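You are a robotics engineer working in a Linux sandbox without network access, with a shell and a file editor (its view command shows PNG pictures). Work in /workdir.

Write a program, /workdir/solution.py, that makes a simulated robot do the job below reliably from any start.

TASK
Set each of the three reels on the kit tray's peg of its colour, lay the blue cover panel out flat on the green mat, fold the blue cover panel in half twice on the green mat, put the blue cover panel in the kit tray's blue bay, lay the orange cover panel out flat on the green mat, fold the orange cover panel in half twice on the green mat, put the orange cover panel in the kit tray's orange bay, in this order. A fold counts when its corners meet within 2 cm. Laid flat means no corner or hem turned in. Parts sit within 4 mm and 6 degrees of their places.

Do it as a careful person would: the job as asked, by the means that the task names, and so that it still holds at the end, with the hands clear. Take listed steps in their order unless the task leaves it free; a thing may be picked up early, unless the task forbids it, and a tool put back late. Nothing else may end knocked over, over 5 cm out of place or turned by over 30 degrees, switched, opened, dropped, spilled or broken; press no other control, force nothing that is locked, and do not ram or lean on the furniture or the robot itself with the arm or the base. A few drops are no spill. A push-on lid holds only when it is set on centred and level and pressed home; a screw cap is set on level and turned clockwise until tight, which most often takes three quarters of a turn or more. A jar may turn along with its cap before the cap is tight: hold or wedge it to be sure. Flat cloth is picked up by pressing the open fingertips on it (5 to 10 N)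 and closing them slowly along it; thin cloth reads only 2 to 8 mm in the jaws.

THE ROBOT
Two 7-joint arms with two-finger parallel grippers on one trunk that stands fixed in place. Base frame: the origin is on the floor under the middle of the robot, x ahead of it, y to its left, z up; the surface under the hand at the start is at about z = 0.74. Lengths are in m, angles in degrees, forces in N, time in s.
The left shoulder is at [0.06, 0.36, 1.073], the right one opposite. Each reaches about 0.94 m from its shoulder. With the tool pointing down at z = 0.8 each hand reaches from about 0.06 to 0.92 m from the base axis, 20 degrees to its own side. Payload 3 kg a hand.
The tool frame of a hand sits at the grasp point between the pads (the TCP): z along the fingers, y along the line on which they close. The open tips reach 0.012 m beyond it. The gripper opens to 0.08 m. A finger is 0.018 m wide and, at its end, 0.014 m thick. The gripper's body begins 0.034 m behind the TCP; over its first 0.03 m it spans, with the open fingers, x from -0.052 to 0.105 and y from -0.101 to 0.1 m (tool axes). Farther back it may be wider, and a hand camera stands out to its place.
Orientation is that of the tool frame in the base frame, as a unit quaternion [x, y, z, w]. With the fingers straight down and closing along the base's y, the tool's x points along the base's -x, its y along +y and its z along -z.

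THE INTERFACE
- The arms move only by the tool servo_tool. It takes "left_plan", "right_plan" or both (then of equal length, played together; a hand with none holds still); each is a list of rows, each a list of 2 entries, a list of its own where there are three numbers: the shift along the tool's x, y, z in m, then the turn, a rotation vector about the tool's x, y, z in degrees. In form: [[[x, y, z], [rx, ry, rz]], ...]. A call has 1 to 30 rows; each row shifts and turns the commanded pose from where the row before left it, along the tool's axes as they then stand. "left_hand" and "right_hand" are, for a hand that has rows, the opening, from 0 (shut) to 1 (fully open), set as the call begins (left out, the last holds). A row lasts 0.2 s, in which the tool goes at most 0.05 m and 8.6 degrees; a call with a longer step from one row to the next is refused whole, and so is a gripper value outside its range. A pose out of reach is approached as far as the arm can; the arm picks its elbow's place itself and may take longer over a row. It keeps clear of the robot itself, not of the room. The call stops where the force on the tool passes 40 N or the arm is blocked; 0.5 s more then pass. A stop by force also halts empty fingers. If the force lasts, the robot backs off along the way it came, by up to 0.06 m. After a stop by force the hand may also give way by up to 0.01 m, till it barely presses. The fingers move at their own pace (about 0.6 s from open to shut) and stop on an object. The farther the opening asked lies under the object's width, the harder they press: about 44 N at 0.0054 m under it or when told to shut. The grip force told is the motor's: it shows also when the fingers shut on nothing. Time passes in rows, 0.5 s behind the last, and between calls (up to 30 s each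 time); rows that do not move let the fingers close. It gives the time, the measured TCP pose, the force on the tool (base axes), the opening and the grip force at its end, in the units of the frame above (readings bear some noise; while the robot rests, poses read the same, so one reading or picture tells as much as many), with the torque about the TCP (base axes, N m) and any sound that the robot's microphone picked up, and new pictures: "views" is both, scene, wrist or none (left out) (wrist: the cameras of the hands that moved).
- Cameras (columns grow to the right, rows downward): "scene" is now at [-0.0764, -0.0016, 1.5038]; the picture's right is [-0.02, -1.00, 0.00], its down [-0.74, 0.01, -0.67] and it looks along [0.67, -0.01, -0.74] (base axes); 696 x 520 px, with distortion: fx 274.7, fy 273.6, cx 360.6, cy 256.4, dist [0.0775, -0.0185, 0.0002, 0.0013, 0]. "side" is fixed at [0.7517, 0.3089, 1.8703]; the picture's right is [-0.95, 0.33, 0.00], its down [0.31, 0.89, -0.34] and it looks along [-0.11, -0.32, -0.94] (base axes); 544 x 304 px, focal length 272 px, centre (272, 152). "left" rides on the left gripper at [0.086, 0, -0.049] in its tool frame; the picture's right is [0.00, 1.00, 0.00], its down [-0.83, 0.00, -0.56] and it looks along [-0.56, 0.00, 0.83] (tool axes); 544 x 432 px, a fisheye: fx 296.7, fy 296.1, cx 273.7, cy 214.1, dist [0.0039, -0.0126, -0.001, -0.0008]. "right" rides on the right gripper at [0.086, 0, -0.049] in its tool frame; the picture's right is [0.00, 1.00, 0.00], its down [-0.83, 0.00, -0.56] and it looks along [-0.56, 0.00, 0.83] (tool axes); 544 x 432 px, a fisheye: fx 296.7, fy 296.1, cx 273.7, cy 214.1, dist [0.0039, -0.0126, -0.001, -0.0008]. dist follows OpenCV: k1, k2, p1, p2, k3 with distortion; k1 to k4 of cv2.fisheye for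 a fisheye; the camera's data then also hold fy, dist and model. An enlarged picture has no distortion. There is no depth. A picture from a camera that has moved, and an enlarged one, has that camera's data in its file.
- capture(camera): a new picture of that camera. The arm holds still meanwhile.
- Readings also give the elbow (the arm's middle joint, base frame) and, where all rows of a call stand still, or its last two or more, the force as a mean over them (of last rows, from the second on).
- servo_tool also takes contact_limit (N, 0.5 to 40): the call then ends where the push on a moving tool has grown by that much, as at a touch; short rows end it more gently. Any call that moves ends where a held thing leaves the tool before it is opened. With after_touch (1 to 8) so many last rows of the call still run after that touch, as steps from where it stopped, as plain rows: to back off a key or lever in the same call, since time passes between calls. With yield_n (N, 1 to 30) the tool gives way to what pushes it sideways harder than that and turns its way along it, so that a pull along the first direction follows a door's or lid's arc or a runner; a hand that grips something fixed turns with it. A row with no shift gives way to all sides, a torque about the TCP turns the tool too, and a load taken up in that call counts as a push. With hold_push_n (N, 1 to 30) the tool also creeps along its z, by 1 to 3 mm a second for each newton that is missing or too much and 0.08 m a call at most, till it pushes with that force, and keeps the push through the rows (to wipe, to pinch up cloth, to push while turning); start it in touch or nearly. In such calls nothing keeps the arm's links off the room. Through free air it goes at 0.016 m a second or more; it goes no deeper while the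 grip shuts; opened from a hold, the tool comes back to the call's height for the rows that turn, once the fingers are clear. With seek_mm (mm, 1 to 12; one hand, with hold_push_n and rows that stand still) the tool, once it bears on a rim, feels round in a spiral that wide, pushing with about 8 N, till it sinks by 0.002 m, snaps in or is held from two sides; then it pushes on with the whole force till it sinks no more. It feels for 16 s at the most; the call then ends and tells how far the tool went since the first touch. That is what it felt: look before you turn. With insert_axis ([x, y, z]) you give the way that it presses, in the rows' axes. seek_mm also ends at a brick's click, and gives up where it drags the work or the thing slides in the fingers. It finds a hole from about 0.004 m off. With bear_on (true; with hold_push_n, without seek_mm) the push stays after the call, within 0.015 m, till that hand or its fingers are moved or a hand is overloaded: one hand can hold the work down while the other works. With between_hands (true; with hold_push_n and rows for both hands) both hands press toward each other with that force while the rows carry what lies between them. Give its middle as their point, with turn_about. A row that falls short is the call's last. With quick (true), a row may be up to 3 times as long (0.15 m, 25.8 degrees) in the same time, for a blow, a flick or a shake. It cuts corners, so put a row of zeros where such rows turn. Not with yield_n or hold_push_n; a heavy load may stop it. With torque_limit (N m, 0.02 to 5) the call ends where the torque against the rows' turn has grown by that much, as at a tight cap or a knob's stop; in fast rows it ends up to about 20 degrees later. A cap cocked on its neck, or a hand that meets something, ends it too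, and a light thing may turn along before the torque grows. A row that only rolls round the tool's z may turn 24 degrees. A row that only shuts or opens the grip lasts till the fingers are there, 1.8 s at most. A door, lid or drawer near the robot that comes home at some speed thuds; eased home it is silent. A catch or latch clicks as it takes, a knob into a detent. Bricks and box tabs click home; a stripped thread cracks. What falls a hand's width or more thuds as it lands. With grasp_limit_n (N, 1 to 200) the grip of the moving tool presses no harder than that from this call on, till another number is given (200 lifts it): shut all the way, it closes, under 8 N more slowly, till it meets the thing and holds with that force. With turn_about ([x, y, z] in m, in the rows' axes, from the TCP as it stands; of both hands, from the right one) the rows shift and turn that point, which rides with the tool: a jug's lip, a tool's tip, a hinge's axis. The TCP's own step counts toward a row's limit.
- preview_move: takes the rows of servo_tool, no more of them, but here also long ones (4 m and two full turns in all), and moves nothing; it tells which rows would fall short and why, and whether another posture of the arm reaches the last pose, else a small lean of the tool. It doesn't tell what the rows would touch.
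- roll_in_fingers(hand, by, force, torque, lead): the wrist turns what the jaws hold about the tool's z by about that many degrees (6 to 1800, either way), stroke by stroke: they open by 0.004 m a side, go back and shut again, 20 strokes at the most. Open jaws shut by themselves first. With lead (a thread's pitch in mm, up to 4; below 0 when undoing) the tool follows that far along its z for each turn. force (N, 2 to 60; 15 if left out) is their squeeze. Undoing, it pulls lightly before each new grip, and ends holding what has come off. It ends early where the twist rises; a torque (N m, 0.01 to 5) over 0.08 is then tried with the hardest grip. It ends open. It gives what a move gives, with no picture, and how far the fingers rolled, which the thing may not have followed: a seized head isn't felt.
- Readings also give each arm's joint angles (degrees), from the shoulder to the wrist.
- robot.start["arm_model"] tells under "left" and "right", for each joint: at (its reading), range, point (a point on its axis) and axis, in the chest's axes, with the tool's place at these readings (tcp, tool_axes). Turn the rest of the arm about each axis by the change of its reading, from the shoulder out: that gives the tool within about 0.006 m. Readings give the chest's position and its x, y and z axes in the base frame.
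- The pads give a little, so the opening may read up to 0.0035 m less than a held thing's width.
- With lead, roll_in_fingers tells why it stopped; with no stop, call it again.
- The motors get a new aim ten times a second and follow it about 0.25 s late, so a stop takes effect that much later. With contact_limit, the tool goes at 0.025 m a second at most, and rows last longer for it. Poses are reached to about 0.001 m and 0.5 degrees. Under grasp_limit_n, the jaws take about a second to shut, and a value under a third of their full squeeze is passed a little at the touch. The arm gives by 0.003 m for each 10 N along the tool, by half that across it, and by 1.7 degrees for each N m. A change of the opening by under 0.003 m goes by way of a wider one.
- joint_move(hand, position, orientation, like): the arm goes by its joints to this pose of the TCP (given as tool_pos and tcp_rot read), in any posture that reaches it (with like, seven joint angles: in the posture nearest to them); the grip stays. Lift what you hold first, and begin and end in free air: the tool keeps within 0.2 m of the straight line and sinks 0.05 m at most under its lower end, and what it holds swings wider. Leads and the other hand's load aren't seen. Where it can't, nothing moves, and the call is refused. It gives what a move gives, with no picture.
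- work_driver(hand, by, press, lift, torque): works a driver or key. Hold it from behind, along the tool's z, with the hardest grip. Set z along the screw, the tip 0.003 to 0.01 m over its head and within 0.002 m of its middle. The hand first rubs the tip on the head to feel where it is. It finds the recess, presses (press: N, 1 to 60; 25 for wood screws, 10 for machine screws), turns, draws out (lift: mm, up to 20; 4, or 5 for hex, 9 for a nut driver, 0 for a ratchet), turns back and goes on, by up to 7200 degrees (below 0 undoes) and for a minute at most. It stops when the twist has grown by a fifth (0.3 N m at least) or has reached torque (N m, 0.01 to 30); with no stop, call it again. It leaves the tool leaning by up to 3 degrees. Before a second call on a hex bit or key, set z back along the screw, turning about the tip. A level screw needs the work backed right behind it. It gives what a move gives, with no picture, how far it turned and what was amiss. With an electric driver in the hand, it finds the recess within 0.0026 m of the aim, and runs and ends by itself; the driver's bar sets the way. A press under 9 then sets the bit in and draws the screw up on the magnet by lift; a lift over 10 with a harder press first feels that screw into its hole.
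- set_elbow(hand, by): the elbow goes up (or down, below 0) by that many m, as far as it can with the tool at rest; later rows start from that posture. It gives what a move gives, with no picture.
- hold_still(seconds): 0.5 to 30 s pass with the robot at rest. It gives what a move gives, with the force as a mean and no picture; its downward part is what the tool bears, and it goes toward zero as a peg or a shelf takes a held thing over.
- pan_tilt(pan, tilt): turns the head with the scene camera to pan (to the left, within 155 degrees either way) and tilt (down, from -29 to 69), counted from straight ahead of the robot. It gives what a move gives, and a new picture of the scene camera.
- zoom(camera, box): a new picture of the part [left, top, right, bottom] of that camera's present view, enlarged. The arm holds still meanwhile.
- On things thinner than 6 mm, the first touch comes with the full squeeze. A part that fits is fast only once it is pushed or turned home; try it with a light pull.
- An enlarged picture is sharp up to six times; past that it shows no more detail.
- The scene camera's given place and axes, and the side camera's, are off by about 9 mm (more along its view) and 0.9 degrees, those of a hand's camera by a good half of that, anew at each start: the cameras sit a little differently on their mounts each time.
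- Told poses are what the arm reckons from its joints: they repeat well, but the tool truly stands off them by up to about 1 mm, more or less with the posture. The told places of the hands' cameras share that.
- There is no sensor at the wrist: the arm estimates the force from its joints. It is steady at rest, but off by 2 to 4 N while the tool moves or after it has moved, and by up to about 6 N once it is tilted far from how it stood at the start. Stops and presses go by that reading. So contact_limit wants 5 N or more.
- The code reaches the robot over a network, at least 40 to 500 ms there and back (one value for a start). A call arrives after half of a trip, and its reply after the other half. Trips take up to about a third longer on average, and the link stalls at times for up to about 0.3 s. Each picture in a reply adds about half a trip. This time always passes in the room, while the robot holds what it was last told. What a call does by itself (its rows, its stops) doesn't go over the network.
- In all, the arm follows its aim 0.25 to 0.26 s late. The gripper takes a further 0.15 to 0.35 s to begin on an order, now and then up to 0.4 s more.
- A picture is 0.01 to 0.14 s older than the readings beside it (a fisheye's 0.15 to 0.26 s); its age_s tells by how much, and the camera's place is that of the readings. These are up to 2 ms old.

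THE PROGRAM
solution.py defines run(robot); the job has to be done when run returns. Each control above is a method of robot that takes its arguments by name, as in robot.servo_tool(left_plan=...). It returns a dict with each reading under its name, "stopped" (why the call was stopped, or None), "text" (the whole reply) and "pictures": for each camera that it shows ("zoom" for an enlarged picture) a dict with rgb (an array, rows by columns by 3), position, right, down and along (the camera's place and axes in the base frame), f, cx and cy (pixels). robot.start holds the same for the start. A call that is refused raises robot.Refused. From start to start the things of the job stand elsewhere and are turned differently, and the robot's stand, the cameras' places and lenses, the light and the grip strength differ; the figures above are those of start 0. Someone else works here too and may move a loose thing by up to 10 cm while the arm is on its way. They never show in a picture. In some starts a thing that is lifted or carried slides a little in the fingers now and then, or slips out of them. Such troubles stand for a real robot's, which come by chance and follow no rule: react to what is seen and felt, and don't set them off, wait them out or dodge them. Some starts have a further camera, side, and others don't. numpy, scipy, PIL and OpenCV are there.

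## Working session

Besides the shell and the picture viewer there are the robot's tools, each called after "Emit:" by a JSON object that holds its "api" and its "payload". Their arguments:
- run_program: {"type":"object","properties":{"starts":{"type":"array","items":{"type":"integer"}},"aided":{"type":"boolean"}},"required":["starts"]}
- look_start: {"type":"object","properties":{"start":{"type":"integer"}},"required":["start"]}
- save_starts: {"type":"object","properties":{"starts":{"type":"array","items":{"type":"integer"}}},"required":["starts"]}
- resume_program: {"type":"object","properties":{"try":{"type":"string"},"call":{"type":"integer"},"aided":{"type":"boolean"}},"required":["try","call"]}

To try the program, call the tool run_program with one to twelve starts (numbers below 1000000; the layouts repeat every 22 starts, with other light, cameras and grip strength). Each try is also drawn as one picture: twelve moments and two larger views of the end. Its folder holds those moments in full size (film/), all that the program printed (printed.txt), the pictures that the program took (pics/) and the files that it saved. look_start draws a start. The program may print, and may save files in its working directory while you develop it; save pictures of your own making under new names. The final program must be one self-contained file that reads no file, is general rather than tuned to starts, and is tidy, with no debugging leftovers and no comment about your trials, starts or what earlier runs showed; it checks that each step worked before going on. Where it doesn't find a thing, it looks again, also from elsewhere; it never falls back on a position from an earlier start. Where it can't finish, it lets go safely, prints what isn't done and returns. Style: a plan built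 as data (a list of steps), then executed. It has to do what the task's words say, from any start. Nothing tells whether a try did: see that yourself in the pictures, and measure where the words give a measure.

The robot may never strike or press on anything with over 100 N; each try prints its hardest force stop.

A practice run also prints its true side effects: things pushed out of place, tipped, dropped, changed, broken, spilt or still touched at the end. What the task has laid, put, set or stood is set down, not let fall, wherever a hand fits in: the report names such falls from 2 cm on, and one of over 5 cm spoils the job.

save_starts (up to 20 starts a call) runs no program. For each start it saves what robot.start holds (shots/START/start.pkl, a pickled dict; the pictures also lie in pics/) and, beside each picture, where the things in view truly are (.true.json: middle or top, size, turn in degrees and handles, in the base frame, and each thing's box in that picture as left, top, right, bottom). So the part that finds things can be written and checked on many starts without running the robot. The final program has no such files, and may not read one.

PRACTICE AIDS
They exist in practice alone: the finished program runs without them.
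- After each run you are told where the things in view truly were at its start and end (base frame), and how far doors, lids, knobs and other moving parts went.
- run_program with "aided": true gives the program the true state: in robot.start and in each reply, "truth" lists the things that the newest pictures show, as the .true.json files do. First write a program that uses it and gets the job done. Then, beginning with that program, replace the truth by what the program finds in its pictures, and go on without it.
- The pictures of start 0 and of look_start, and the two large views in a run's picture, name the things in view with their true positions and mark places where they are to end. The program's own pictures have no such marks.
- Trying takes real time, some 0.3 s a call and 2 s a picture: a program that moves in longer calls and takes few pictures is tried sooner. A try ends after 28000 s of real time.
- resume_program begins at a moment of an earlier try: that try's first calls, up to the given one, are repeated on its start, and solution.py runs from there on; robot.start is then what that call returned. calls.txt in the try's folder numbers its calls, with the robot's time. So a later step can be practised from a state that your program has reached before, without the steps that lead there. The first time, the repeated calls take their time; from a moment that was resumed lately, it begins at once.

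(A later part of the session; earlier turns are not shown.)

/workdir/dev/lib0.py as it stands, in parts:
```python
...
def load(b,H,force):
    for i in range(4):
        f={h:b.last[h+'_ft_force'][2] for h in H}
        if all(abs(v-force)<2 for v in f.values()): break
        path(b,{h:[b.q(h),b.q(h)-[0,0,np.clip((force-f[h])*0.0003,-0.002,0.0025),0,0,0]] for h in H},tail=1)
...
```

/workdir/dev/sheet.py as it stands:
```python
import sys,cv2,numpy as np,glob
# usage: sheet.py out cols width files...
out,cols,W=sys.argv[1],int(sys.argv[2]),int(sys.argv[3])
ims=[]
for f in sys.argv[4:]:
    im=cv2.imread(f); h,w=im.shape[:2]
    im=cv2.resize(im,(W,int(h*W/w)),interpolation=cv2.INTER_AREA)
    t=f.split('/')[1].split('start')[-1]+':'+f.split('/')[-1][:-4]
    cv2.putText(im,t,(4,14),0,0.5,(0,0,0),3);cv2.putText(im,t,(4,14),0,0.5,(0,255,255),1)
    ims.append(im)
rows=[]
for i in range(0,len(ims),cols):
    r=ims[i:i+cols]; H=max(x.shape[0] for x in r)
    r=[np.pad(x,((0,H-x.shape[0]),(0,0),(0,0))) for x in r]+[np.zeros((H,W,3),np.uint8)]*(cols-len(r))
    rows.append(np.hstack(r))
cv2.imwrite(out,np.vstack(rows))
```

Emit:
{"api": "run_program", "payload": {"starts": [18,40,62,84,106,128,150,172,194,216,238,260], "aided": true}}

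```text
start 18: the program ran to its end; ended at 322 s after 206 calls; force stops 0; side effects: none; picture: runs/072_start18/film.png
truly, at the start (base frame, m): kit tray middle [0.573, -0.461, 0.775], turned 93.0 degrees; orange thread reel middle [0.721, -0.237, 0.765], turned -95.0 degrees; blue thread reel middle [0.789, -0.08, 0.765], turned 156.0 degrees; elastic reel middle [0.707, -0.064, 0.757], turned -94.0 degrees; blue cover panel middle [0.401, 0.231, 0.738], its own corners [[0.272, 0.398, 0.693], [0.281, 0.058, 0.713], [0.547, 0.068, 0.742], [0.524, 0.409, 0.741]], 98% lying open; green mat top [0.49, -0.085, 0.742], turned -90.0 degrees; kit tray's blue bay top [0.688, -0.454, 0.744], turned 93.0 degrees; orange cover panel middle [0.664, 0.266, 0.741], its own corners [[0.789, 0.074, 0.74], [0.827, 0.413, 0.74], [0.548, 0.452, 0.741], [0.51, 0.113, 0.743]], 100% lying open; kit tray's orange bay top [0.458, -0.467, 0.744], turned 93.0 degrees
truly, at the end (base frame, m): kit tray middle [0.573, -0.461, 0.775], turned 93.0 degrees; orange thread reel middle [0.721, -0.237, 0.765], turned -95.0 degrees; blue thread reel middle [0.789, -0.08, 0.765], turned 156.0 degrees; elastic reel middle [0.707, -0.064, 0.757], turned -94.0 degrees; blue cover panel middle [0.484, -0.029, 0.751], its own corners [[0.551, 0.06, 0.744], [0.535, 0.032, 0.745], [0.532, 0.046, 0.742], [0.551, 0.061, 0.744]], 25% lying open; green mat top [0.49, -0.085, 0.742], turned -90.0 degrees; kit tray's blue bay top [0.688, -0.454, 0.744], turned 93.0 degrees; orange cover panel middle [0.771, 0.306, 0.74], its own corners [[0.92, 0.132, 0.74], [0.912, 0.474, 0.74], [0.63, 0.474, 0.741], [0.639, 0.134, 0.74]], 100% lying open; kit tray's orange bay top [0.458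, -0.467, 0.744], turned 93.0 degrees
truly, parts that move: top grey cabinet drawer slides from 0 (shut) to 315 (open) mm: 0 at the start, 0 to 0 on the way, 0 at the end

start 40: the program ran to its end; ended at 192 s after 110 calls; force stops 1, the hardest at 40 N; side effects: none; picture: runs/072_start40/film.png
truly, at the start (base frame, m): kit tray middle [0.573, -0.461, 0.775], turned 93.0 degrees; orange thread reel middle [0.721, -0.237, 0.765], turned -95.0 degrees; blue thread reel middle [0.789, -0.08, 0.765], turned 156.0 degrees; elastic reel middle [0.707, -0.064, 0.757], turned -94.0 degrees; blue cover panel middle [0.401, 0.231, 0.738], its own corners [[0.272, 0.398, 0.693], [0.281, 0.058, 0.713], [0.547, 0.068, 0.742], [0.524, 0.409, 0.741]], 98% lying open; green mat top [0.49, -0.085, 0.742], turned -90.0 degrees; kit tray's blue bay top [0.688, -0.454, 0.744], turned 93.0 degrees; orange cover panel middle [0.664, 0.266, 0.741], its own corners [[0.789, 0.074, 0.74], [0.827, 0.413, 0.74], [0.548, 0.452, 0.741], [0.51, 0.113, 0.743]], 100% lying open; kit tray's orange bay top [0.458, -0.467, 0.744], turned 93.0 degrees
truly, at the end (base frame, m): kit tray middle [0.573, -0.461, 0.775], turned 93.0 degrees; orange thread reel middle [0.721, -0.237, 0.765], turned -95.0 degrees; blue thread reel middle [0.789, -0.08, 0.765], turned 156.0 degrees; elastic reel middle [0.707, -0.064, 0.757], turned -94.0 degrees; blue cover panel middle [0.493, -0.058, 0.747], its own corners [[0.582, 0.018, 0.742], [0.561, 0.02, 0.743], [0.582, -0.01, 0.742], [0.579, -0.014, 0.743]], 27% lying open; green mat top [0.49, -0.085, 0.742], turned -90.0 degrees; kit tray's blue bay top [0.688, -0.454, 0.744], turned 93.0 degrees; orange cover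 panel middle [0.772, 0.304, 0.74], its own corners [[0.922, 0.131, 0.74], [0.913, 0.472, 0.74], [0.63, 0.471, 0.741], [0.641, 0.131, 0.74]], 100% lying open; kit tray's orange bay top [0.458, -0.467, 0.744], turned 93.0 degrees
truly, parts that move: top grey cabinet drawer slides from 0 (shut) to 315 (open) mm: 0 at the start, 0 to 0 on the way, 0 at the end

start 62: the program ran to its end; ended at 238 s after 149 calls; force stops 0; side effects: none; picture: runs/072_start62/film.png
truly, at the start (base frame, m): kit tray middle [0.573, -0.461, 0.775], turned 93.0 degrees; orange thread reel middle [0.721, -0.237, 0.765], turned -95.0 degrees; blue thread reel middle [0.789, -0.08, 0.765], turned 156.0 degrees; elastic reel middle [0.707, -0.064, 0.757], turned -94.0 degrees; blue cover panel middle [0.401, 0.231, 0.738], its own corners [[0.272, 0.398, 0.693], [0.281, 0.058, 0.713], [0.547, 0.068, 0.742], [0.524, 0.409, 0.741]], 98% lying open; green mat top [0.49, -0.085, 0.742], turned -90.0 degrees; kit tray's blue bay top [0.688, -0.454, 0.744], turned 93.0 degrees; orange cover panel middle [0.664, 0.266, 0.741], its own corners [[0.789, 0.074, 0.74], [0.827, 0.413, 0.74], [0.548, 0.452, 0.741], [0.51, 0.113, 0.743]], 100% lying open; kit tray's orange bay top [0.458, -0.467, 0.744], turned 93.0 degrees
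truly, at the end (base frame, m): kit tray middle [0.573, -0.461, 0.775], turned 93.0 degrees; orange thread reel middle [0.721, -0.237, 0.765], turned -95.0 degrees; blue thread reel middle [0.789, -0.08, 0.765], turned 156.0 degrees; elastic reel middle [0.707, -0.064, 0.757], turned -94.0 degrees; blue cover panel middle [0.513, -0.041, 0.755], its own corners [[0.579, 0.038, 0.742], [0.578, 0.009, 0.745], [0.598, 0.01, 0.742], [0.596, 0.011, 0.744]], 23% lying open; green mat top [0.49, -0.085, 0.742], turned -90.0 degrees; kit tray's blue bay top [0.688, -0.454, 0.744], turned 93.0 degrees; orange cover panel middle [0.771, 0.305, 0.74], its own corners [[0.923, 0.133, 0.74], [0.911, 0.474, 0.74], [0.629, 0.471, 0.741], [0.641, 0.131, 0.74]], 100% lying open; kit tray's orange bay top [0.458, -0.467, 0.744], turned 93.0 degrees
truly, parts that move: top grey cabinet drawer slides from 0 (shut) to 315 (open) mm: 0 at the start, 0 to 0 on the way, 0 at the end

start 84: the program ran to its end; ended at 337 s after 207 calls; force stops 0; side effects: none; picture: runs/072_start84/film.png
truly, at the start (base frame, m): kit tray middle [0.573, -0.461, 0.775], turned 93.0 degrees; orange thread reel middle [0.721, -0.237, 0.765], turned -95.0 degrees; blue thread reel middle [0.789, -0.08, 0.765], turned 156.0 degrees; elastic reel middle [0.707, -0.064, 0.757], turned -94.0 degrees; blue cover panel middle [0.401, 0.231, 0.738], its own corners [[0.272, 0.398, 0.693], [0.281, 0.058, 0.713], [0.547, 0.068, 0.742], [0.524, 0.409, 0.741]], 98% lying open; green mat top [0.49, -0.085, 0.742], turned -90.0 degrees; kit tray's blue bay top [0.688, -0.454, 0.744], turned 93.0 degrees; orange cover panel middle [0.664, 0.266, 0.741], its own corners [[0.789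, 0.074, 0.74], [0.827, 0.413, 0.74], [0.548, 0.452, 0.741], [0.51, 0.113, 0.743]], 100% lying open; kit tray's orange bay top [0.458, -0.467, 0.744], turned 93.0 degrees
truly, at the end (base frame, m): kit tray middle [0.573, -0.461, 0.775], turned 93.0 degrees; orange thread reel middle [0.721, -0.237, 0.765], turned -95.0 degrees; blue thread reel middle [0.789, -0.08, 0.765], turned 156.0 degrees; elastic reel middle [0.707, -0.064, 0.757], turned -94.0 degrees; blue cover panel middle [0.511, -0.053, 0.746], its own corners [[0.609, -0.002, 0.742], [0.593, 0.008, 0.747], [0.587, 0.008, 0.742], [0.596, 0.0, 0.742]], 26% lying open; green mat top [0.49, -0.085, 0.742], turned -90.0 degrees; kit tray's blue bay top [0.688, -0.454, 0.744], turned 93.0 degrees; orange cover panel middle [0.769, 0.304, 0.74], its own corners [[0.916, 0.127, 0.74], [0.913, 0.469, 0.74], [0.631, 0.474, 0.741], [0.634, 0.134, 0.74]], 100% lying open; kit tray's orange bay top [0.458, -0.467, 0.744], turned 93.0 degrees
truly, parts that move: top grey cabinet drawer slides from 0 (shut) to 315 (open) mm: 0 at the start, 0 to 0 on the way, 0 at the end

start 106: the program ran to its end; ended at 341 s after 173 calls; force stops 1, the hardest at 50 N; side effects: none; picture: runs/072_start106/film.png
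truly, at the start (base frame, m): kit tray middle [0.573, -0.461, 0.775], turned 93.0 degrees; orange thread reel middle [0.721, -0.237, 0.765], turned -95.0 degrees; blue thread reel middle [0.789, -0.08, 0.765], turned 156.0 degrees; elastic reel middle [0.707, -0.064, 0.757], turned -94.0 degrees; blue cover panel middle [0.401, 0.231, 0.738], its own corners [[0.272, 0.398, 0.693], [0.281, 0.058, 0.713], [0.547, 0.068, 0.742], [0.524, 0.409, 0.741]], 98% lying open; green mat top [0.49, -0.085, 0.742], turned -90.0 degrees; kit tray's blue bay top [0.688, -0.454, 0.744], turned 93.0 degrees; orange cover panel middle [0.664, 0.266, 0.741], its own corners [[0.789, 0.074, 0.74], [0.827, 0.413, 0.74], [0.548, 0.452, 0.741], [0.51, 0.113, 0.743]], 100% lying open; kit tray's orange bay top [0.458, -0.467, 0.744], turned 93.0 degrees
truly, at the end (base frame, m): kit tray middle [0.573, -0.461, 0.775], turned 93.0 degrees; orange thread reel middle [0.721, -0.237, 0.765], turned -95.0 degrees; blue thread reel middle [0.789, -0.08, 0.765], turned 156.0 degrees; elastic reel middle [0.707, -0.064, 0.757], turned -94.0 degrees; blue cover panel middle [0.482, -0.04, 0.748], its own corners [[0.564, 0.033, 0.742], [0.544, 0.041, 0.746], [0.537, 0.038, 0.742], [0.544, 0.039, 0.742]], 26% lying open; green mat top [0.49, -0.085, 0.742], turned -90.0 degrees; kit tray's blue bay top [0.688, -0.454, 0.744], turned 93.0 degrees; orange cover panel middle [0.77, 0.304, 0.74], its own corners [[0.923, 0.133, 0.74], [0.909, 0.474, 0.74], [0.627, 0.47, 0.741], [0.641, 0.13, 0.74]], 100% lying open; kit tray's orange bay top [0.458, -0.467, 0.744], turned 93.0 degrees
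truly, parts that move: top grey cabinet drawer slides from 0 (shut) to 315 (open) mm: 0 at the start, 0 to 0 on the way, 0 at the end

start 128: the program ran to its end; ended at 205 s after 117 calls; force stops 1, the hardest at 40 N; side effects: none; picture: runs/072_start128/film.png
truly, at the start (base frame, m): kit tray middle [0.573, -0.461, 0.775], turned 93.0 degrees; orange thread reel middle [0.721, -0.237, 0.765], turned -95.0 degrees; blue thread reel middle [0.789, -0.08, 0.765], turned 156.0 degrees; elastic reel middle [0.707, -0.064, 0.757], turned -94.0 degrees; blue cover panel middle [0.401, 0.231, 0.738], its own corners [[0.272, 0.398, 0.693], [0.281, 0.058, 0.713], [0.547, 0.068, 0.742], [0.524, 0.409, 0.741]], 98% lying open; green mat top [0.49, -0.085, 0.742], turned -90.0 degrees; kit tray's blue bay top [0.688, -0.454, 0.744], turned 93.0 degrees; orange cover panel middle [0.664, 0.266, 0.741], its own corners [[0.789, 0.074, 0.74], [0.827, 0.413, 0.74], [0.548, 0.452, 0.741], [0.51, 0.113, 0.743]], 100% lying open; kit tray's orange bay top [0.458, -0.467, 0.744], turned 93.0 degrees
truly, at the end (base frame, m): kit tray middle [0.573, -0.461, 0.775], turned 93.0 degrees; orange thread reel middle [0.721, -0.237, 0.765], turned -95.0 degrees; blue thread reel middle [0.789, -0.08, 0.765], turned 156.0 degrees; elastic reel middle [0.707, -0.064, 0.757], turned -94.0 degrees; blue cover panel middle [0.489, -0.036, 0.748], its own corners [[0.576, 0.039, 0.742], [0.538, 0.031, 0.757], [0.492, 0.031, 0.742], [0.54, 0.052, 0.751]], 29% lying open; green mat top [0.49, -0.085, 0.742], turned -90.0 degrees; kit tray's blue bay top [0.688, -0.454, 0.744], turned 93.0 degrees; orange cover panel middle [0.771, 0.305, 0.74], its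 own corners [[0.923, 0.133, 0.74], [0.911, 0.474, 0.74], [0.628, 0.471, 0.741], [0.641, 0.131, 0.74]], 100% lying open; kit tray's orange bay top [0.458, -0.467, 0.744], turned 93.0 degrees
truly, parts that move: top grey cabinet drawer slides from 0 (shut) to 315 (open) mm: 0 at the start, 0 to 0 on the way, 0 at the end

start 150: the program ran to its end; ended at 187 s after 104 calls; force stops 0; side effects: none; picture: runs/072_start150/film.png
truly, at the start (base frame, m): kit tray middle [0.573, -0.46, 0.775], turned 93.0 degrees; orange thread reel middle [0.721, -0.237, 0.765], turned -95.0 degrees; blue thread reel middle [0.789, -0.08, 0.765], turned 156.0 degrees; elastic reel middle [0.707, -0.064, 0.757], turned -94.0 degrees; blue cover panel middle [0.401, 0.231, 0.738], its own corners [[0.272, 0.398, 0.693], [0.281, 0.058, 0.713], [0.547, 0.069, 0.742], [0.524, 0.409, 0.741]], 98% lying open; green mat top [0.49, -0.085, 0.742], turned -90.0 degrees; kit tray's blue bay top [0.689, -0.454, 0.744], turned 93.0 degrees; orange cover panel middle [0.664, 0.266, 0.741], its own corners [[0.789, 0.074, 0.74], [0.827, 0.413, 0.74], [0.547, 0.452, 0.741], [0.51, 0.113, 0.743]], 100% lying open; kit tray's orange bay top [0.458, -0.467, 0.744], turned 93.0 degrees
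truly, at the end (base frame, m): kit tray middle [0.573, -0.46, 0.775], turned 93.0 degrees; orange thread reel middle [0.721, -0.237, 0.765], turned -95.0 degrees; blue thread reel middle [0.789, -0.08, 0.765], turned 156.0 degrees; elastic reel middle [0.707, -0.064, 0.757], turned -94.0 degrees; blue cover panel middle [0.507, -0.032, 0.761], its own corners [[0.53, 0.044, 0.742], [0.534, -0.004, 0.764], [0.52, 0.018, 0.744], [0.512, 0.019, 0.742]], 22% lying open; green mat top [0.49, -0.085, 0.742], turned -90.0 degrees; kit tray's blue bay top [0.689, -0.454, 0.744], turned 93.0 degrees; orange cover panel middle [0.769, 0.306, 0.74], its own corners [[0.914, 0.128, 0.74], [0.915, 0.469, 0.74], [0.633, 0.478, 0.741], [0.632, 0.137, 0.74]], 100% lying open; kit tray's orange bay top [0.458, -0.467, 0.744], turned 93.0 degrees
truly, parts that move: top grey cabinet drawer slides from 0 (shut) to 315 (open) mm: 0 at the start, 0 to 0 on the way, 0 at the end

start 172: the program ran to its end; ended at 109 s after 57 calls; force stops 2, the hardest at 40 N; side effects: sk blue is still touched; picture: runs/072_start172/film.png
truly, at the start (base frame, m): kit tray middle [0.573, -0.461, 0.775], turned 93.0 degrees; orange thread reel middle [0.721, -0.237, 0.765], turned -95.0 degrees; blue thread reel middle [0.789, -0.08, 0.765], turned 156.0 degrees; elastic reel middle [0.707, -0.064, 0.757], turned -94.0 degrees; blue cover panel middle [0.401, 0.231, 0.738], its own corners [[0.272, 0.398, 0.693], [0.281, 0.058, 0.713], [0.547, 0.068, 0.742], [0.524, 0.409, 0.741]], 98% lying open; green mat top [0.49, -0.085, 0.742], turned -90.0 degrees; kit tray's blue bay top [0.688, -0.454, 0.744], turned 93.0 degrees; orange cover panel middle [0.664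, 0.266, 0.741], its own corners [[0.789, 0.074, 0.74], [0.827, 0.413, 0.74], [0.548, 0.452, 0.741], [0.51, 0.113, 0.743]], 100% lying open; kit tray's orange bay top [0.458, -0.467, 0.744], turned 93.0 degrees
truly, at the end (base frame, m): kit tray middle [0.573, -0.461, 0.775], turned 93.0 degrees; orange thread reel middle [0.721, -0.237, 0.765], turned -95.0 degrees; blue thread reel middle [0.789, -0.08, 0.765], turned 156.0 degrees; elastic reel middle [0.707, -0.064, 0.757], turned -94.0 degrees; blue cover panel middle [0.495, -0.084, 0.743], its own corners [[0.341, 0.072, 0.742], [0.352, -0.237, 0.742], [0.633, -0.25, 0.742], [0.622, 0.088, 0.744]], 98% lying open; green mat top [0.49, -0.085, 0.742], turned -90.0 degrees; kit tray's blue bay top [0.688, -0.454, 0.744], turned 93.0 degrees; orange cover panel middle [0.771, 0.304, 0.74], its own corners [[0.92, 0.13, 0.74], [0.912, 0.472, 0.74], [0.63, 0.472, 0.741], [0.638, 0.132, 0.74]], 100% lying open; kit tray's orange bay top [0.458, -0.467, 0.744], turned 93.0 degrees
truly, parts that move: top grey cabinet drawer slides from 0 (shut) to 315 (open) mm: 0 at the start, 0 to 0 on the way, 0 at the end

start 194: the program ran to its end; ended at 218 s after 117 calls; force stops 0; side effects: none; picture: runs/072_start194/film.png
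truly, at the start (base frame, m): kit tray middle [0.573, -0.46, 0.775], turned 93.0 degrees; orange thread reel middle [0.721, -0.237, 0.765], turned -95.0 degrees; blue thread reel middle [0.789, -0.08, 0.765], turned 156.0 degrees; elastic reel middle [0.707, -0.064, 0.757], turned -94.0 degrees; blue cover panel middle [0.401, 0.231, 0.738], its own corners [[0.272, 0.398, 0.693], [0.281, 0.058, 0.713], [0.547, 0.069, 0.742], [0.524, 0.409, 0.741]], 98% lying open; green mat top [0.49, -0.085, 0.742], turned -90.0 degrees; kit tray's blue bay top [0.689, -0.454, 0.744], turned 93.0 degrees; orange cover panel middle [0.664, 0.266, 0.741], its own corners [[0.789, 0.074, 0.74], [0.827, 0.413, 0.74], [0.547, 0.452, 0.741], [0.51, 0.113, 0.743]], 100% lying open; kit tray's orange bay top [0.458, -0.467, 0.744], turned 93.0 degrees
truly, at the end (base frame, m): kit tray middle [0.573, -0.46, 0.775], turned 93.0 degrees; orange thread reel middle [0.721, -0.237, 0.765], turned -95.0 degrees; blue thread reel middle [0.789, -0.08, 0.765], turned 156.0 degrees; elastic reel middle [0.707, -0.064, 0.757], turned -94.0 degrees; blue cover panel middle [0.479, -0.04, 0.752], its own corners [[0.557, 0.02, 0.749], [0.552, 0.024, 0.75], [0.512, 0.061, 0.742], [0.528, 0.025, 0.742]], 25% lying open; green mat top [0.49, -0.085, 0.742], turned -90.0 degrees; kit tray's blue bay top [0.689, -0.454, 0.744], turned 93.0 degrees; orange cover panel middle [0.771, 0.304, 0.74], its own corners [[0.92, 0.13, 0.74], [0.913, 0.471, 0.74], [0.631, 0.473, 0.741], [0.638, 0.132, 0.74]], 100% lying open; kit tray's orange bay top [0.458, -0.467, 0.744], turned 93.0 degrees
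truly, parts that move: top grey cabinet drawer slides from 0 (shut) to 315 (open) mm: 0 at the start, 0 to 0 on the way, 0 at the end

start 216: the program ran to its end; ended at 165 s after 95 calls; force stops 0; side effects: none; picture: runs/072_start216/film.png
truly, at the start (base frame, m): kit tray middle [0.573, -0.461, 0.775], turned 93.0 degrees; orange thread reel middle [0.721, -0.237, 0.765], turned -95.0 degrees; blue thread reel middle [0.789, -0.08, 0.765], turned 156.0 degrees; elastic reel middle [0.707, -0.064, 0.757], turned -94.0 degrees; blue cover panel middle [0.401, 0.231, 0.738], its own corners [[0.272, 0.398, 0.693], [0.281, 0.058, 0.713], [0.547, 0.068, 0.742], [0.524, 0.409, 0.741]], 98% lying open; green mat top [0.49, -0.085, 0.742], turned -90.0 degrees; kit tray's blue bay top [0.688, -0.454, 0.744], turned 93.0 degrees; orange cover panel middle [0.664, 0.266, 0.741], its own corners [[0.789, 0.074, 0.74], [0.827, 0.413, 0.74], [0.548, 0.452, 0.741], [0.51, 0.113, 0.743]], 100% lying open; kit tray's orange bay top [0.458, -0.467, 0.744], turned 93.0 degrees
truly, at the end (base frame, m): kit tray middle [0.573, -0.461, 0.775], turned 93.0 degrees; orange thread reel middle [0.721, -0.237, 0.765], turned -95.0 degrees; blue thread reel middle [0.789, -0.08, 0.765], turned 156.0 degrees; elastic reel middle [0.707, -0.064, 0.757], turned -94.0 degrees; blue cover panel middle [0.49, -0.046, 0.746], its own corners [[0.575, 0.026, 0.743], [0.539, 0.026, 0.748], [0.56, 0.039, 0.742], [0.549, 0.041, 0.745]], 28% lying open; green mat top [0.49, -0.085, 0.742], turned -90.0 degrees; kit tray's blue bay top [0.688, -0.454, 0.744], turned 93.0 degrees; orange cover panel middle [0.771, 0.305, 0.74], its own corners [[0.921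, 0.131, 0.74], [0.912, 0.473, 0.74], [0.63, 0.473, 0.741], [0.639, 0.132, 0.74]], 100% lying open; kit tray's orange bay top [0.458, -0.467, 0.744], turned 93.0 degrees
truly, parts that move: top grey cabinet drawer slides from 0 (shut) to 315 (open) mm: 0 at the start, 0 to 0 on the way, 0 at the end

start 238: the program ran to its end; ended at 210 s after 128 calls; force stops 0; side effects: none; picture: runs/072_start238/film.png
truly, at the start (base frame, m): kit tray middle [0.573, -0.461, 0.775], turned 93.0 degrees; orange thread reel middle [0.721, -0.237, 0.765], turned -95.0 degrees; blue thread reel middle [0.789, -0.08, 0.765], turned 156.0 degrees; elastic reel middle [0.707, -0.064, 0.757], turned -94.0 degrees; blue cover panel middle [0.401, 0.231, 0.738], its own corners [[0.272, 0.398, 0.693], [0.281, 0.058, 0.713], [0.547, 0.068, 0.742], [0.524, 0.409, 0.741]], 98% lying open; green mat top [0.49, -0.085, 0.742], turned -90.0 degrees; kit tray's blue bay top [0.688, -0.454, 0.744], turned 93.0 degrees; orange cover panel middle [0.664, 0.266, 0.741], its own corners [[0.789, 0.074, 0.74], [0.827, 0.413, 0.74], [0.548, 0.452, 0.741], [0.51, 0.113, 0.743]], 100% lying open; kit tray's orange bay top [0.458, -0.467, 0.744], turned 93.0 degrees
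truly, at the end (base frame, m): kit tray middle [0.573, -0.461, 0.775], turned 93.0 degrees; orange thread reel middle [0.721, -0.237, 0.765], turned -95.0 degrees; blue thread reel middle [0.789, -0.08, 0.765], turned 156.0 degrees; elastic reel middle [0.707, -0.064, 0.757], turned -94.0 degrees; blue cover panel middle [0.497, -0.039, 0.745], its own corners [[0.568, 0.044, 0.742], [0.557, 0.042, 0.747], [0.562, 0.042, 0.742], [0.559, 0.042, 0.743]], 27% lying open; green mat top [0.49, -0.085, 0.742], turned -90.0 degrees; kit tray's blue bay top [0.688, -0.454, 0.744], turned 93.0 degrees; orange cover panel middle [0.768, 0.305, 0.74], its own corners [[0.913, 0.128, 0.74], [0.913, 0.469, 0.74], [0.632, 0.477, 0.741], [0.631, 0.137, 0.74]], 100% lying open; kit tray's orange bay top [0.458, -0.467, 0.744], turned 93.0 degrees
truly, parts that move: top grey cabinet drawer slides from 0 (shut) to 315 (open) mm: 0 at the start, 0 to 0 on the way, 0 at the end

start 260: the program ran to its end; ended at 198 s after 95 calls; force stops 0; side effects: none; picture: runs/072_start260/film.png
truly, at the start (base frame, m): kit tray middle [0.573, -0.461, 0.775], turned 93.0 degrees; orange thread reel middle [0.721, -0.237, 0.765], turned -95.0 degrees; blue thread reel middle [0.789, -0.08, 0.765], turned 156.0 degrees; elastic reel middle [0.707, -0.064, 0.757], turned -94.0 degrees; blue cover panel middle [0.401, 0.231, 0.738], its own corners [[0.272, 0.398, 0.693], [0.281, 0.058, 0.713], [0.547, 0.068, 0.742], [0.524, 0.409, 0.741]], 98% lying open; green mat top [0.49, -0.085, 0.742], turned -90.0 degrees; kit tray's blue bay top [0.688, -0.454, 0.744], turned 93.0 degrees; orange cover panel middle [0.664, 0.266, 0.741], its own corners [[0.789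, 0.074, 0.74], [0.827, 0.413, 0.74], [0.548, 0.452, 0.741], [0.51, 0.113, 0.743]], 100% lying open; kit tray's orange bay top [0.458, -0.467, 0.744], turned 93.0 degrees
truly, at the end (base frame, m): kit tray middle [0.573, -0.461, 0.775], turned 93.0 degrees; orange thread reel middle [0.721, -0.237, 0.765], turned -95.0 degrees; blue thread reel middle [0.789, -0.08, 0.765], turned 156.0 degrees; elastic reel middle [0.707, -0.064, 0.757], turned -94.0 degrees; blue cover panel middle [0.493, -0.068, 0.747], its own corners [[0.558, 0.015, 0.743], [0.548, -0.003, 0.744], [0.543, 0.035, 0.742], [0.547, 0.024, 0.743]], 28% lying open; green mat top [0.49, -0.085, 0.742], turned -90.0 degrees; kit tray's blue bay top [0.688, -0.454, 0.744], turned 93.0 degrees; orange cover panel middle [0.772, 0.304, 0.74], its own corners [[0.921, 0.13, 0.74], [0.914, 0.471, 0.74], [0.632, 0.473, 0.741], [0.639, 0.132, 0.74]], 100% lying open; kit tray's orange bay top [0.458, -0.467, 0.744], turned 93.0 degrees
truly, parts that move: top grey cabinet drawer slides from 0 (shut) to 315 (open) mm: 0 at the start, 0 to 0 on the way, 0 at the end
```

```bash
cd /workdir; for s in 18 40 62 84 106 128 150 172 194 216 238 260; do f=runs/072_start$s/trace.txt; echo "== $s"; grep -m2 'above' $f | sed 's/.*| //' ; grep -E 'trial|trouble|STOP' $f | sed -E 's/^\[[0-9]+ t[0-9]+ w[0-9]+\] (>> )?//' | cut -c1-230; done
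```

```text
== 18
H near -7,6 far -6,0 ang 0.6 top13
Q MAX 10 4,2,1 -5,-2,2 2,-0,0 -1,0,1 top20
STOP scoop row 1 (right hand): the held thing left the tool; the commanded pose  r:-37,45,15 y91 r0.51 F4 w16.7
trial scoop out180 D38 F20 F17 F17 ! F6 w 3.0 2.7 held MAX 9 3,4,2 -4,-1,3 3,-1,1 -2,-1,1 top45 hang 97,72,122,93 => MAX 25 11,-2,0 1,-5,2 -14,2,1 2,5,2 top33 at 9,42
trial scoop out180 D38 F20 F16 F21 F19 w 2.7 2.7 held MAX 30 13,-0,1 5,-7,3 -17,3,1 -0,5,3 top44 hang 97,79,102,88 => MAX 28 8,2,1 6,-16,3 -9,8,1 -5,8,3 top36 at 16,46
trial scoop out-90 D40 F20 F19 F16 F15 w 2.4 2.4 held MAX 15 9,-0,1 -2,-8,2 -5,5,1 -1,4,2 top28 hang 152,131,183,159 => MAX 25 8,10,2 -6,-11,2 -12,-5,0 8,8,1 top39 at -0,53
trial scoop out-90 D40 F20 F19 F16 F18 w 2.7 2.7 held MAX 32 8,12,2 -5,-17,2 -11,-5,0 9,9,1 top31 hang 152,119,138,150 => MAX 33 9,10,2 -7,-18,3 -10,-4,0 9,11,2 top40 at -3,58
== 40
H near -5,8 far -5,0 ang 1.0 top12
Q MAX 13 6,3,0 -4,-4,3 1,1,0 -4,-0,1 top21
STOP scoop row 2 (right hand): the force on the tool passed its limit at 40 N (t r:-40,42,15 y89 r0.50 F3 w2.2
trial scoop out180 D28 F20 F18 F18 F3 w 2.2 2.2 held MAX 20 12,-1,0 -8,1,1 -4,5,0 -1,-3,1 top42 hang 122,99,156,147 => MAX 38 6,14,0 -15,16,1 6,-14,0 3,-17,1 top23 at 1,25
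== 62
H near -7,5 far -7,1 ang 0.4 top12
Q MAX 13 6,4,1 -5,-1,4 3,-1,0 -3,-1,1 top33
trial scoop out180 D48 F20 F16 F19 F19 w 9.9 2.7 held MAX 13 7,5,1 -3,-1,3 1,-2,0 -4,-2,1 top37 hang 97,79,130,119 => MAX 24 -3,8,2 -11,-10,3 10,1,0 3,1,2 top34 at 16,47
STOP scoop row 1 (right hand): the held thing left the tool; the commanded pose  r:-1,52,15 y81 r0.54 F1 w17.9
trial scoop out180 D48 F20 F18 F18 ! F6 w 3.0 3.0 held MAX 22 -2,8,2 -4,-14,3 6,5,0 2,2,2 top48 hang 88,68,114,105 => MAX 34 -9,21,0 -10,-8,3 10,-7,0 8,-6,2 top46 at 25,50
== 84
H near -7,5 far -7,0 ang 0.4 top13
Q MAX 13 5,1,1 -5,-5,6 2,3,0 -2,2,1 top22
trial scoop out180 D38 F8 F8 F8 F10 w 11.1 10.8 held MAX 10 4,2,1 -2,-5,6 2,1,0 -3,0,1 top37 hang 116,97,131,124 => MAX 11 3,2,1 -5,-4,6 2,0,0 -2,2,1 top21 at 3,46
trial scoop out180 D38 F8 F8 F8 F9 w 9.9 9.3 held MAX 12 4,4,1 -4,-3,6 2,-1,0 -2,1,1 top39 hang 118,102,128,124 => MAX 16 1,7,1 -9,1,7 4,-6,0 4,-1,1 top22 at 10,48
trial corner D45 F21 F17 F20 w 8.7 2.7 held MAX 17 1,6,1 -8,3,7 3,-8,0 3,-2,1 top30 hang 186,176,186,178 => MAX 20 9,2,0 -9,6,5 -2,0,0 4,-8,0 top29 at 20,37
STOP scoop row 1 (right hand): the held thing left the tool; the commanded pose  r:-23,-6,15 y128 r0.49 F2 w5.1
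trial corner D45 F19 F19 ! F11 w 2.7 2.7 held MAX 16 8,0,0 -6,6,5 -4,1,0 2,-7,0 top31 hang 179,169,180,179 => MAX 24 13,-6,0 -3,5,5 -9,5,0 -0,-4,0 top34 at 24,32
== 106
H near -7,5 far -7,0 ang 0.4 top12
Q MAX 16 9,-0,1 -3,-6,6 1,2,0 -6,4,1 top21
STOP scoop row 1 (right hand): the force on the tool passed its limit at 50 N (t r:46,44,14 y89 r0.57 F2 w40.7
STOP scoop row 1 (right hand): the held thing left the tool; the commanded pose  r:31,44,15 y89 r0.56 F0 w7.8
trial scoop out0 D46 F20 F20 ! F4 ! F2 w 3.2 3.2 held MAX 19 7,-8,15 -2,0,23 -0,3,4 -4,5,11 top41 hang -3,-10,8,-1 => MAX 23 13,-6,0 -1,1,8 -9,2,0 -4,2,0 top27 at 3,40
trial scoop out0 D46 F20 F18 F16 F11 w 6.5 3.6 held MAX 25 9,-6,24 -4,1,31 -5,4,6 0,1,14 top44 hang -10,-15,11,-5 => MAX 26 15,-4,0 1,0,4 -11,1,0 -4,2,0 top30 at -3,42
trial drag in-1 by(-50, 0) F5 from -3,42 => MAX 27 16,-5,0 -2,2,4 -10,0,0 -3,1,0 top28 at -4,42
trial drag in-1 by(-50, 0) F5 from -4,42 => MAX 27 17,-5,0 -3,3,4 -10,0,0 -3,1,0 top27 at -5,41
== 128
H near -6,5 far -6,-1 ang 0.6 top13
Q MAX 32 17,1,0 -10,-9,15 2,2,0 -8,6,2 top20
STOP sink row 4 (left hand): the force on the tool passed its limit at 40 N (th l:-114,5,15 y-0 r0.54 F0 w39.3 r:136,4,14 y180 r0.63 F1 w39.0
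trial scoop out-90 D40 F20 F20 F21 F22 w 7.0 3.9 held MAX 29 16,1,0 -8,-7,13 1,2,0 -8,5,2 top46 hang 160,148,188,169 => MAX 84 39,1,0 2,-7,15 -44,-7,0 4,14,9 top31 at 3,43
== 150
H near -5,7 far -5,-1 ang 1.2 top13
Q MAX 19 11,3,0 -5,-5,7 3,-0,0 -8,4,1 top21
trial along j40 in8 w 7.0 2.0 held MAX 27 15,2,0 -8,-11,7 2,3,0 -10,5,1 top37 hang 196,116,160,196 => MAX 53 6,25,0 10,-23,22 -4,-1,2 -12,-0,0 top62 at 20,58
== 172
STOP sink row 4 (left hand): the force on the tool passed its limit at 40 N (th l:-113,3,14 y0 r0.55 F23 w39.0 r:137,5,15 y181 r0.63 F1 w39.5
STOP pinch row 1 (left hand): the force on the tool passed its limit at 40 N (th l:-113,2,14 y0 r0.55 F1 w31.5 r:138,5,15 y181 r0.64 F2 w30.7
trouble the fingers did not get hold of the cloth
== 194
H near -11,4 far -12,2 ang 0.6 top14
Q MAX 21 12,2,2 -6,-3,3 2,-0,0 -9,1,1 top25
STOP scoop row 1 (right hand): the held thing left the tool; the commanded pose  r:-34,-15,15 y138 r0.47 F4 w5.6
trial corner D45 F21 F23 ! F8 w 2.2 2.2 held MAX 21 12,1,2 -5,-3,2 1,-1,0 -8,2,1 top21 hang 197,179,196,196 => MAX 61 20,-12,7 15,-8,8 -25,28,0 -9,-8,0 top37 at -11,42
== 216
H near -7,6 far -7,1 ang 0.6 top12
Q MAX 19 10,-1,3 -4,-6,6 3,2,0 -8,6,1 top21
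trial drag in-1 by(-50, 0) F5 from 9,44 => MAX 36 19,-7,1 -17,-7,6 4,6,0 -7,8,3 top26 at 6,37
== 238
H near -8,4 far -8,-0 ang -0.2 top12
Q MAX 13 4,-0,7 -4,-5,9 2,3,0 -3,3,1 top20
STOP scoop row 1 (right hand): the held thing left the tool; the commanded pose  r:-50,48,15 y89 r0.50 F1 w5.3
trial scoop out180 D20 F20 F18 F19 ! F6 w 0.0 0.0 held MAX 13 6,1,0 -5,-2,5 2,1,0 -2,1,1 top31 hang 186,181,186,185 => MAX 14 7,1,0 -6,-2,5 1,1,0 -3,1,1 top23 at 6,45
STOP _move2 row 4 (right hand): the held thing left the tool; the commanded pose  r:-36,45,32 y88 r0.51 F-1 w0.0
trouble a move was stopped in row 4 (right hand): the held thing left the tool; the commanded pose is now the measured one
== 260
H near -6,6 far -7,0 ang 0.4 top13
Q MAX 12 5,3,1 -5,-4,3 2,1,0 -3,0,1 top21
trial drag in8 by(0, -50) F5 from 8,42 => MAX 38 9,-3,1 -1,-21,2 -6,17,0 -2,6,1 top37 at 5,21
```

```bash
cd /workdir && rm -f dev/s.png; fs=""; for s in 18 84 62; do r=runs/072_start$s; fs="$fs $(ls $r/my_*scoop*.png | head -2) $(ls $r/my_*hang*.png | head -1) $(ls $r/my_*above*.png | sed -n 3p)"; done; python3 dev/sheet.py dev/s.png 4 480 $fs
```

```text
(no output)
```

View /workdir/dev/s.png

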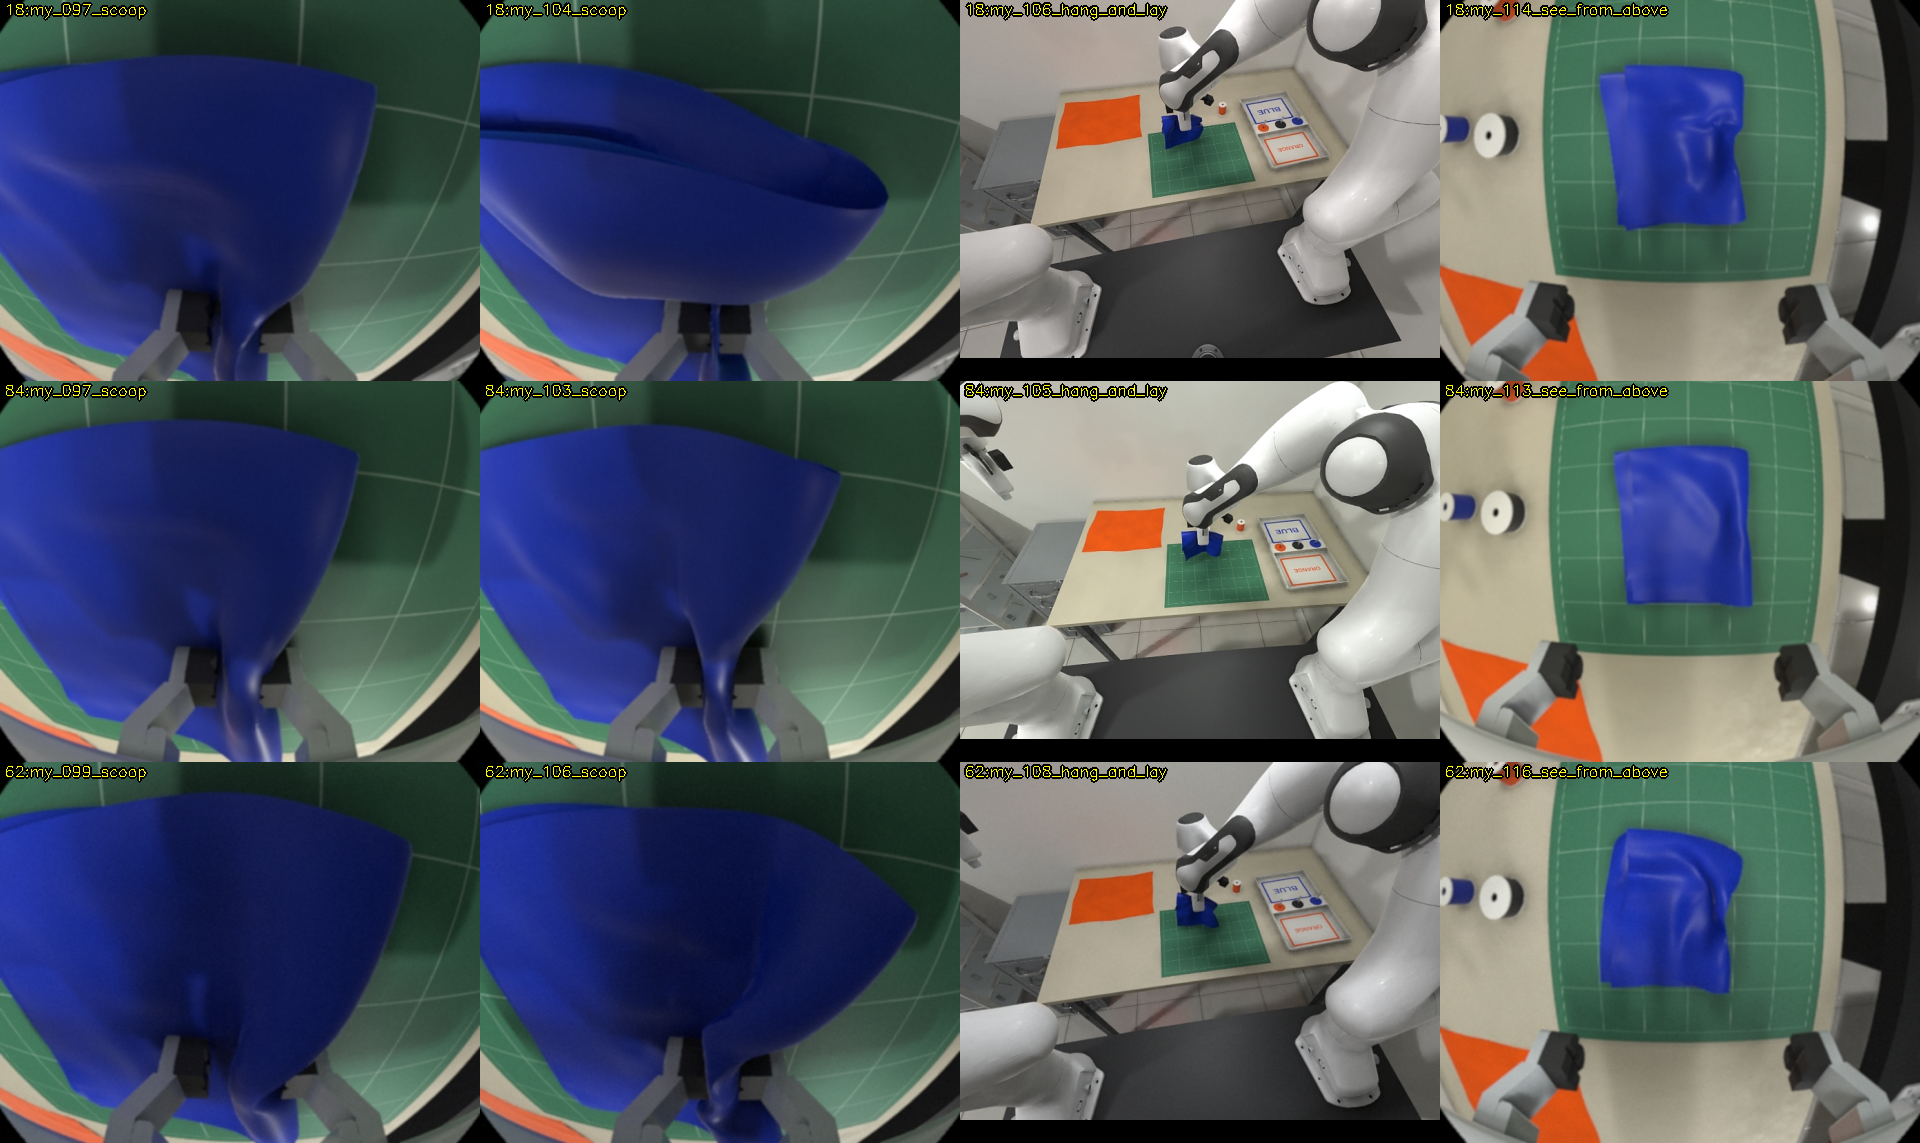

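```bash
cd /workdir
nproc; for s in 84 216; do grep -E 'variant|see blue|above|pinch|risen|trial' runs/072_start$s/trace.txt | cut -c1-50; echo; done; python3 - <<'EOF'
import pickle,glob
f=sorted(glob.glob('/workdir/shots/*/start.pkl'))[0]; d=pickle.load(open(f,'rb')); print(f,list(d.keys()))
import pprint; pprint.pprint(d['arm_model'],width=200)
EOF
cat dev/pv.py | head -40
```

```text
2
[14 t27 w51] variant 3
[24 t42 w115] see blue @-94,315 yaw 4.7 size 294,3
[33 t58 w159] see blue @-18,320 yaw -1.9 size 297,
[41 t74 w222] see blue @3,3 yaw 0.2 size 298,352 a
[42 t74 w224] see blue @2,2 yaw 0.1 size 298,349 a
[43 t74 w225] see blue @2,2 yaw 0.0 size 297,350 a
[52 t95 w266] pinch l:-116,3,15 y0 r0.54 F1 w1.8 r
[61 t116 w337] above blue @-62,40 yaw -0.2 size 29
[66 t129 w365] >> risen l[73,28,-12,156,19,-26,-48
[84 t162 w483] above blue @8,43 yaw -1.0 size 152,
[113 t201 w647] above blue @3,46 yaw 0.6 size 153,
[113 t201 w647] >> trial scoop out180 D38 F8 F8 F8
[142 t241 w798] above blue @10,48 yaw 3.0 size 144
[142 t241 w798] >> trial scoop out180 D38 F8 F8 F8
[174 t288 w978] above blue @20,37 yaw -12.6 size 1
[174 t288 w978] >> trial corner D45 F21 F17 F20 w 
[207 t337 w1166] above blue @24,32 yaw -20.5 size 
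[207 t337 w1166] >> trial corner D45 F19 F19 ! F11

[14 t24 w37] variant 9
[24 t40 w93] see blue @-94,314 yaw 4.8 size 294,34
[32 t53 w138] see blue @-18,320 yaw -3.0 size 297,
[40 t69 w215] see blue @3,3 yaw 0.1 size 298,351 a
[41 t69 w217] see blue @3,3 yaw 0.1 size 298,350 a
[42 t69 w219] see blue @2,3 yaw 0.1 size 298,350 a
[50 t87 w261] pinch l:-114,2,14 y1 r0.54 F4 w1.9 r
[59 t106 w314] above blue @-64,40 yaw 0.2 size 296
[64 t119 w343] >> risen l[74,28,-13,156,18,-26,-47
[82 t148 w469] above blue @9,44 yaw 0.6 size 151,1
[95 t165 w518] above blue @6,37 yaw -1.9 size 160,
[95 t165 w518] >> trial drag in-1 by(-50, 0) F5 fr

/workdir/shots/0/start.pkl ['stopped', 'text', 'time_s', 'left_tool_pos', 'left_tcp_rot', 'left_ft_force', 'left_moment', 'left_gripper_width', 'left_grasp_force', 'left_joint angles', 'left_elbow', 'right_tool_pos', 'right_tcp_rot', 'right_ft_force', 'right_moment', 'right_gripper_width', 'right_grasp_force', 'right_joint angles', 'right_elbow', 'chest position', 'chest axes', 'head pan, tilt', 'pictures', 'arm_model']
{'left': {'at': [7.6, -16.35, 7.62, 145.69, 2.82, 50.56, 13.11],
          'axis': [[0.0, 0.0, -1.0], [0.1322, 0.9912, 0.0], [0.279, -0.0372, -0.9596], [0.2572, 0.9656, 0.0373], [-0.752, 0.1757, 0.6353], [0.2271, 0.9739, -0.0006], [0.0003, 0.0006, 1.0]],
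          'point': [[0.06, 0.36, 0.0], [0.06, 0.36, 0.0], [-0.0282, 0.3718, 0.3032], [0.0482, 0.3505, 0.3262], [0.387, 0.2673, 0.1459], [0.387, 0.2673, 0.1459], [0.4727, 0.2472, 0.0389]],
          'range': [[-164.0, 164.0], [-99.0, 99.0], [-164.0, 164.0], [6.0, 174.0], [-164.0, 164.0], [-33.0, 179.0], [-209.0, 119.0]],
          'slides': [False, False, False, False, False, False, False],
          'tcp': [0.4727, 0.2472, -0.0611],
          'tool_axes': [[-1.0, 0.0003, 0.0003], [0.0003, 1.0, -0.0006], [-0.0003, -0.0006, -1.0]]},
 'right': {'at': [15.77, 3.78, 5.14, 122.83, -0.44, 53.43, 21.14],
           'axis': [[0.0, 0.0, 1.0], [-0.2718, 0.9624, 0.0], [0.0634, 0.0179, 0.9978], [-0.3567, 0.9342, 0.0059], [0.7488, 0.2896, -0.5961], [-0.3609, 0.9326, -0.0003], [-0.0002, -0.0004, -1.0]],
           'point': [[0.06, -0.36, 0.0], [0.06, -0.36, 0.0], [0.08, -0.3543, 0.3153], [0.1569, -0.325, 0.3099], [0.4906, -0.1966, 0.1472], [0.4906, -0.1966, 0.1472], [0.5726, -0.1648, 0.0402]],
           'range': [[-164.0, 164.0], [-99.0, 99.0], [-164.0, 164.0], [6.0, 174.0], [-164.0, 164.0], [-33.0, 179.0], [-209.0, 119.0]],
           'slides': [False, False, False, False, False, False, False],
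           'tcp': [0.5726, -0.1649, -0.0598],
           'tool_axes': [[-1.0, -0.0003, 0.0002], [-0.0003, 1.0, -0.0004], [-0.0002, -0.0004, -1.0]]}}
import re,sys,glob
for f in sorted(glob.glob(f'/workdir/runs/{sys.argv[1]}_start*/trace.txt')):
    rows={}
    for l in open(f):
        m=re.search(r'mat (\[.*?\]) dy (\S+) p (\S+) lean (\d+): (.*)',l)
        if not m: continue
        s=''
        for h,why,sh in re.findall(r'(left|right) hand would fall short: .*?\(row \d: (.*?); short by ([\d.]+)',m[5]):
            s+=h[0].upper()+('b' if 'body' in why else 'a' if 'other arm' in why else 'j')+str(round(float(sh)*1000))
        rows.setdefault((m[1],m[2]),[]).append(f"{s or 'OK':9s}")
    for k,v in rows.items(): print(k[0],f'{k[1]:6s}',' | '.join(' '.join(v[i:i+3]) for i in range(0,len(v),3)))
    print()
```

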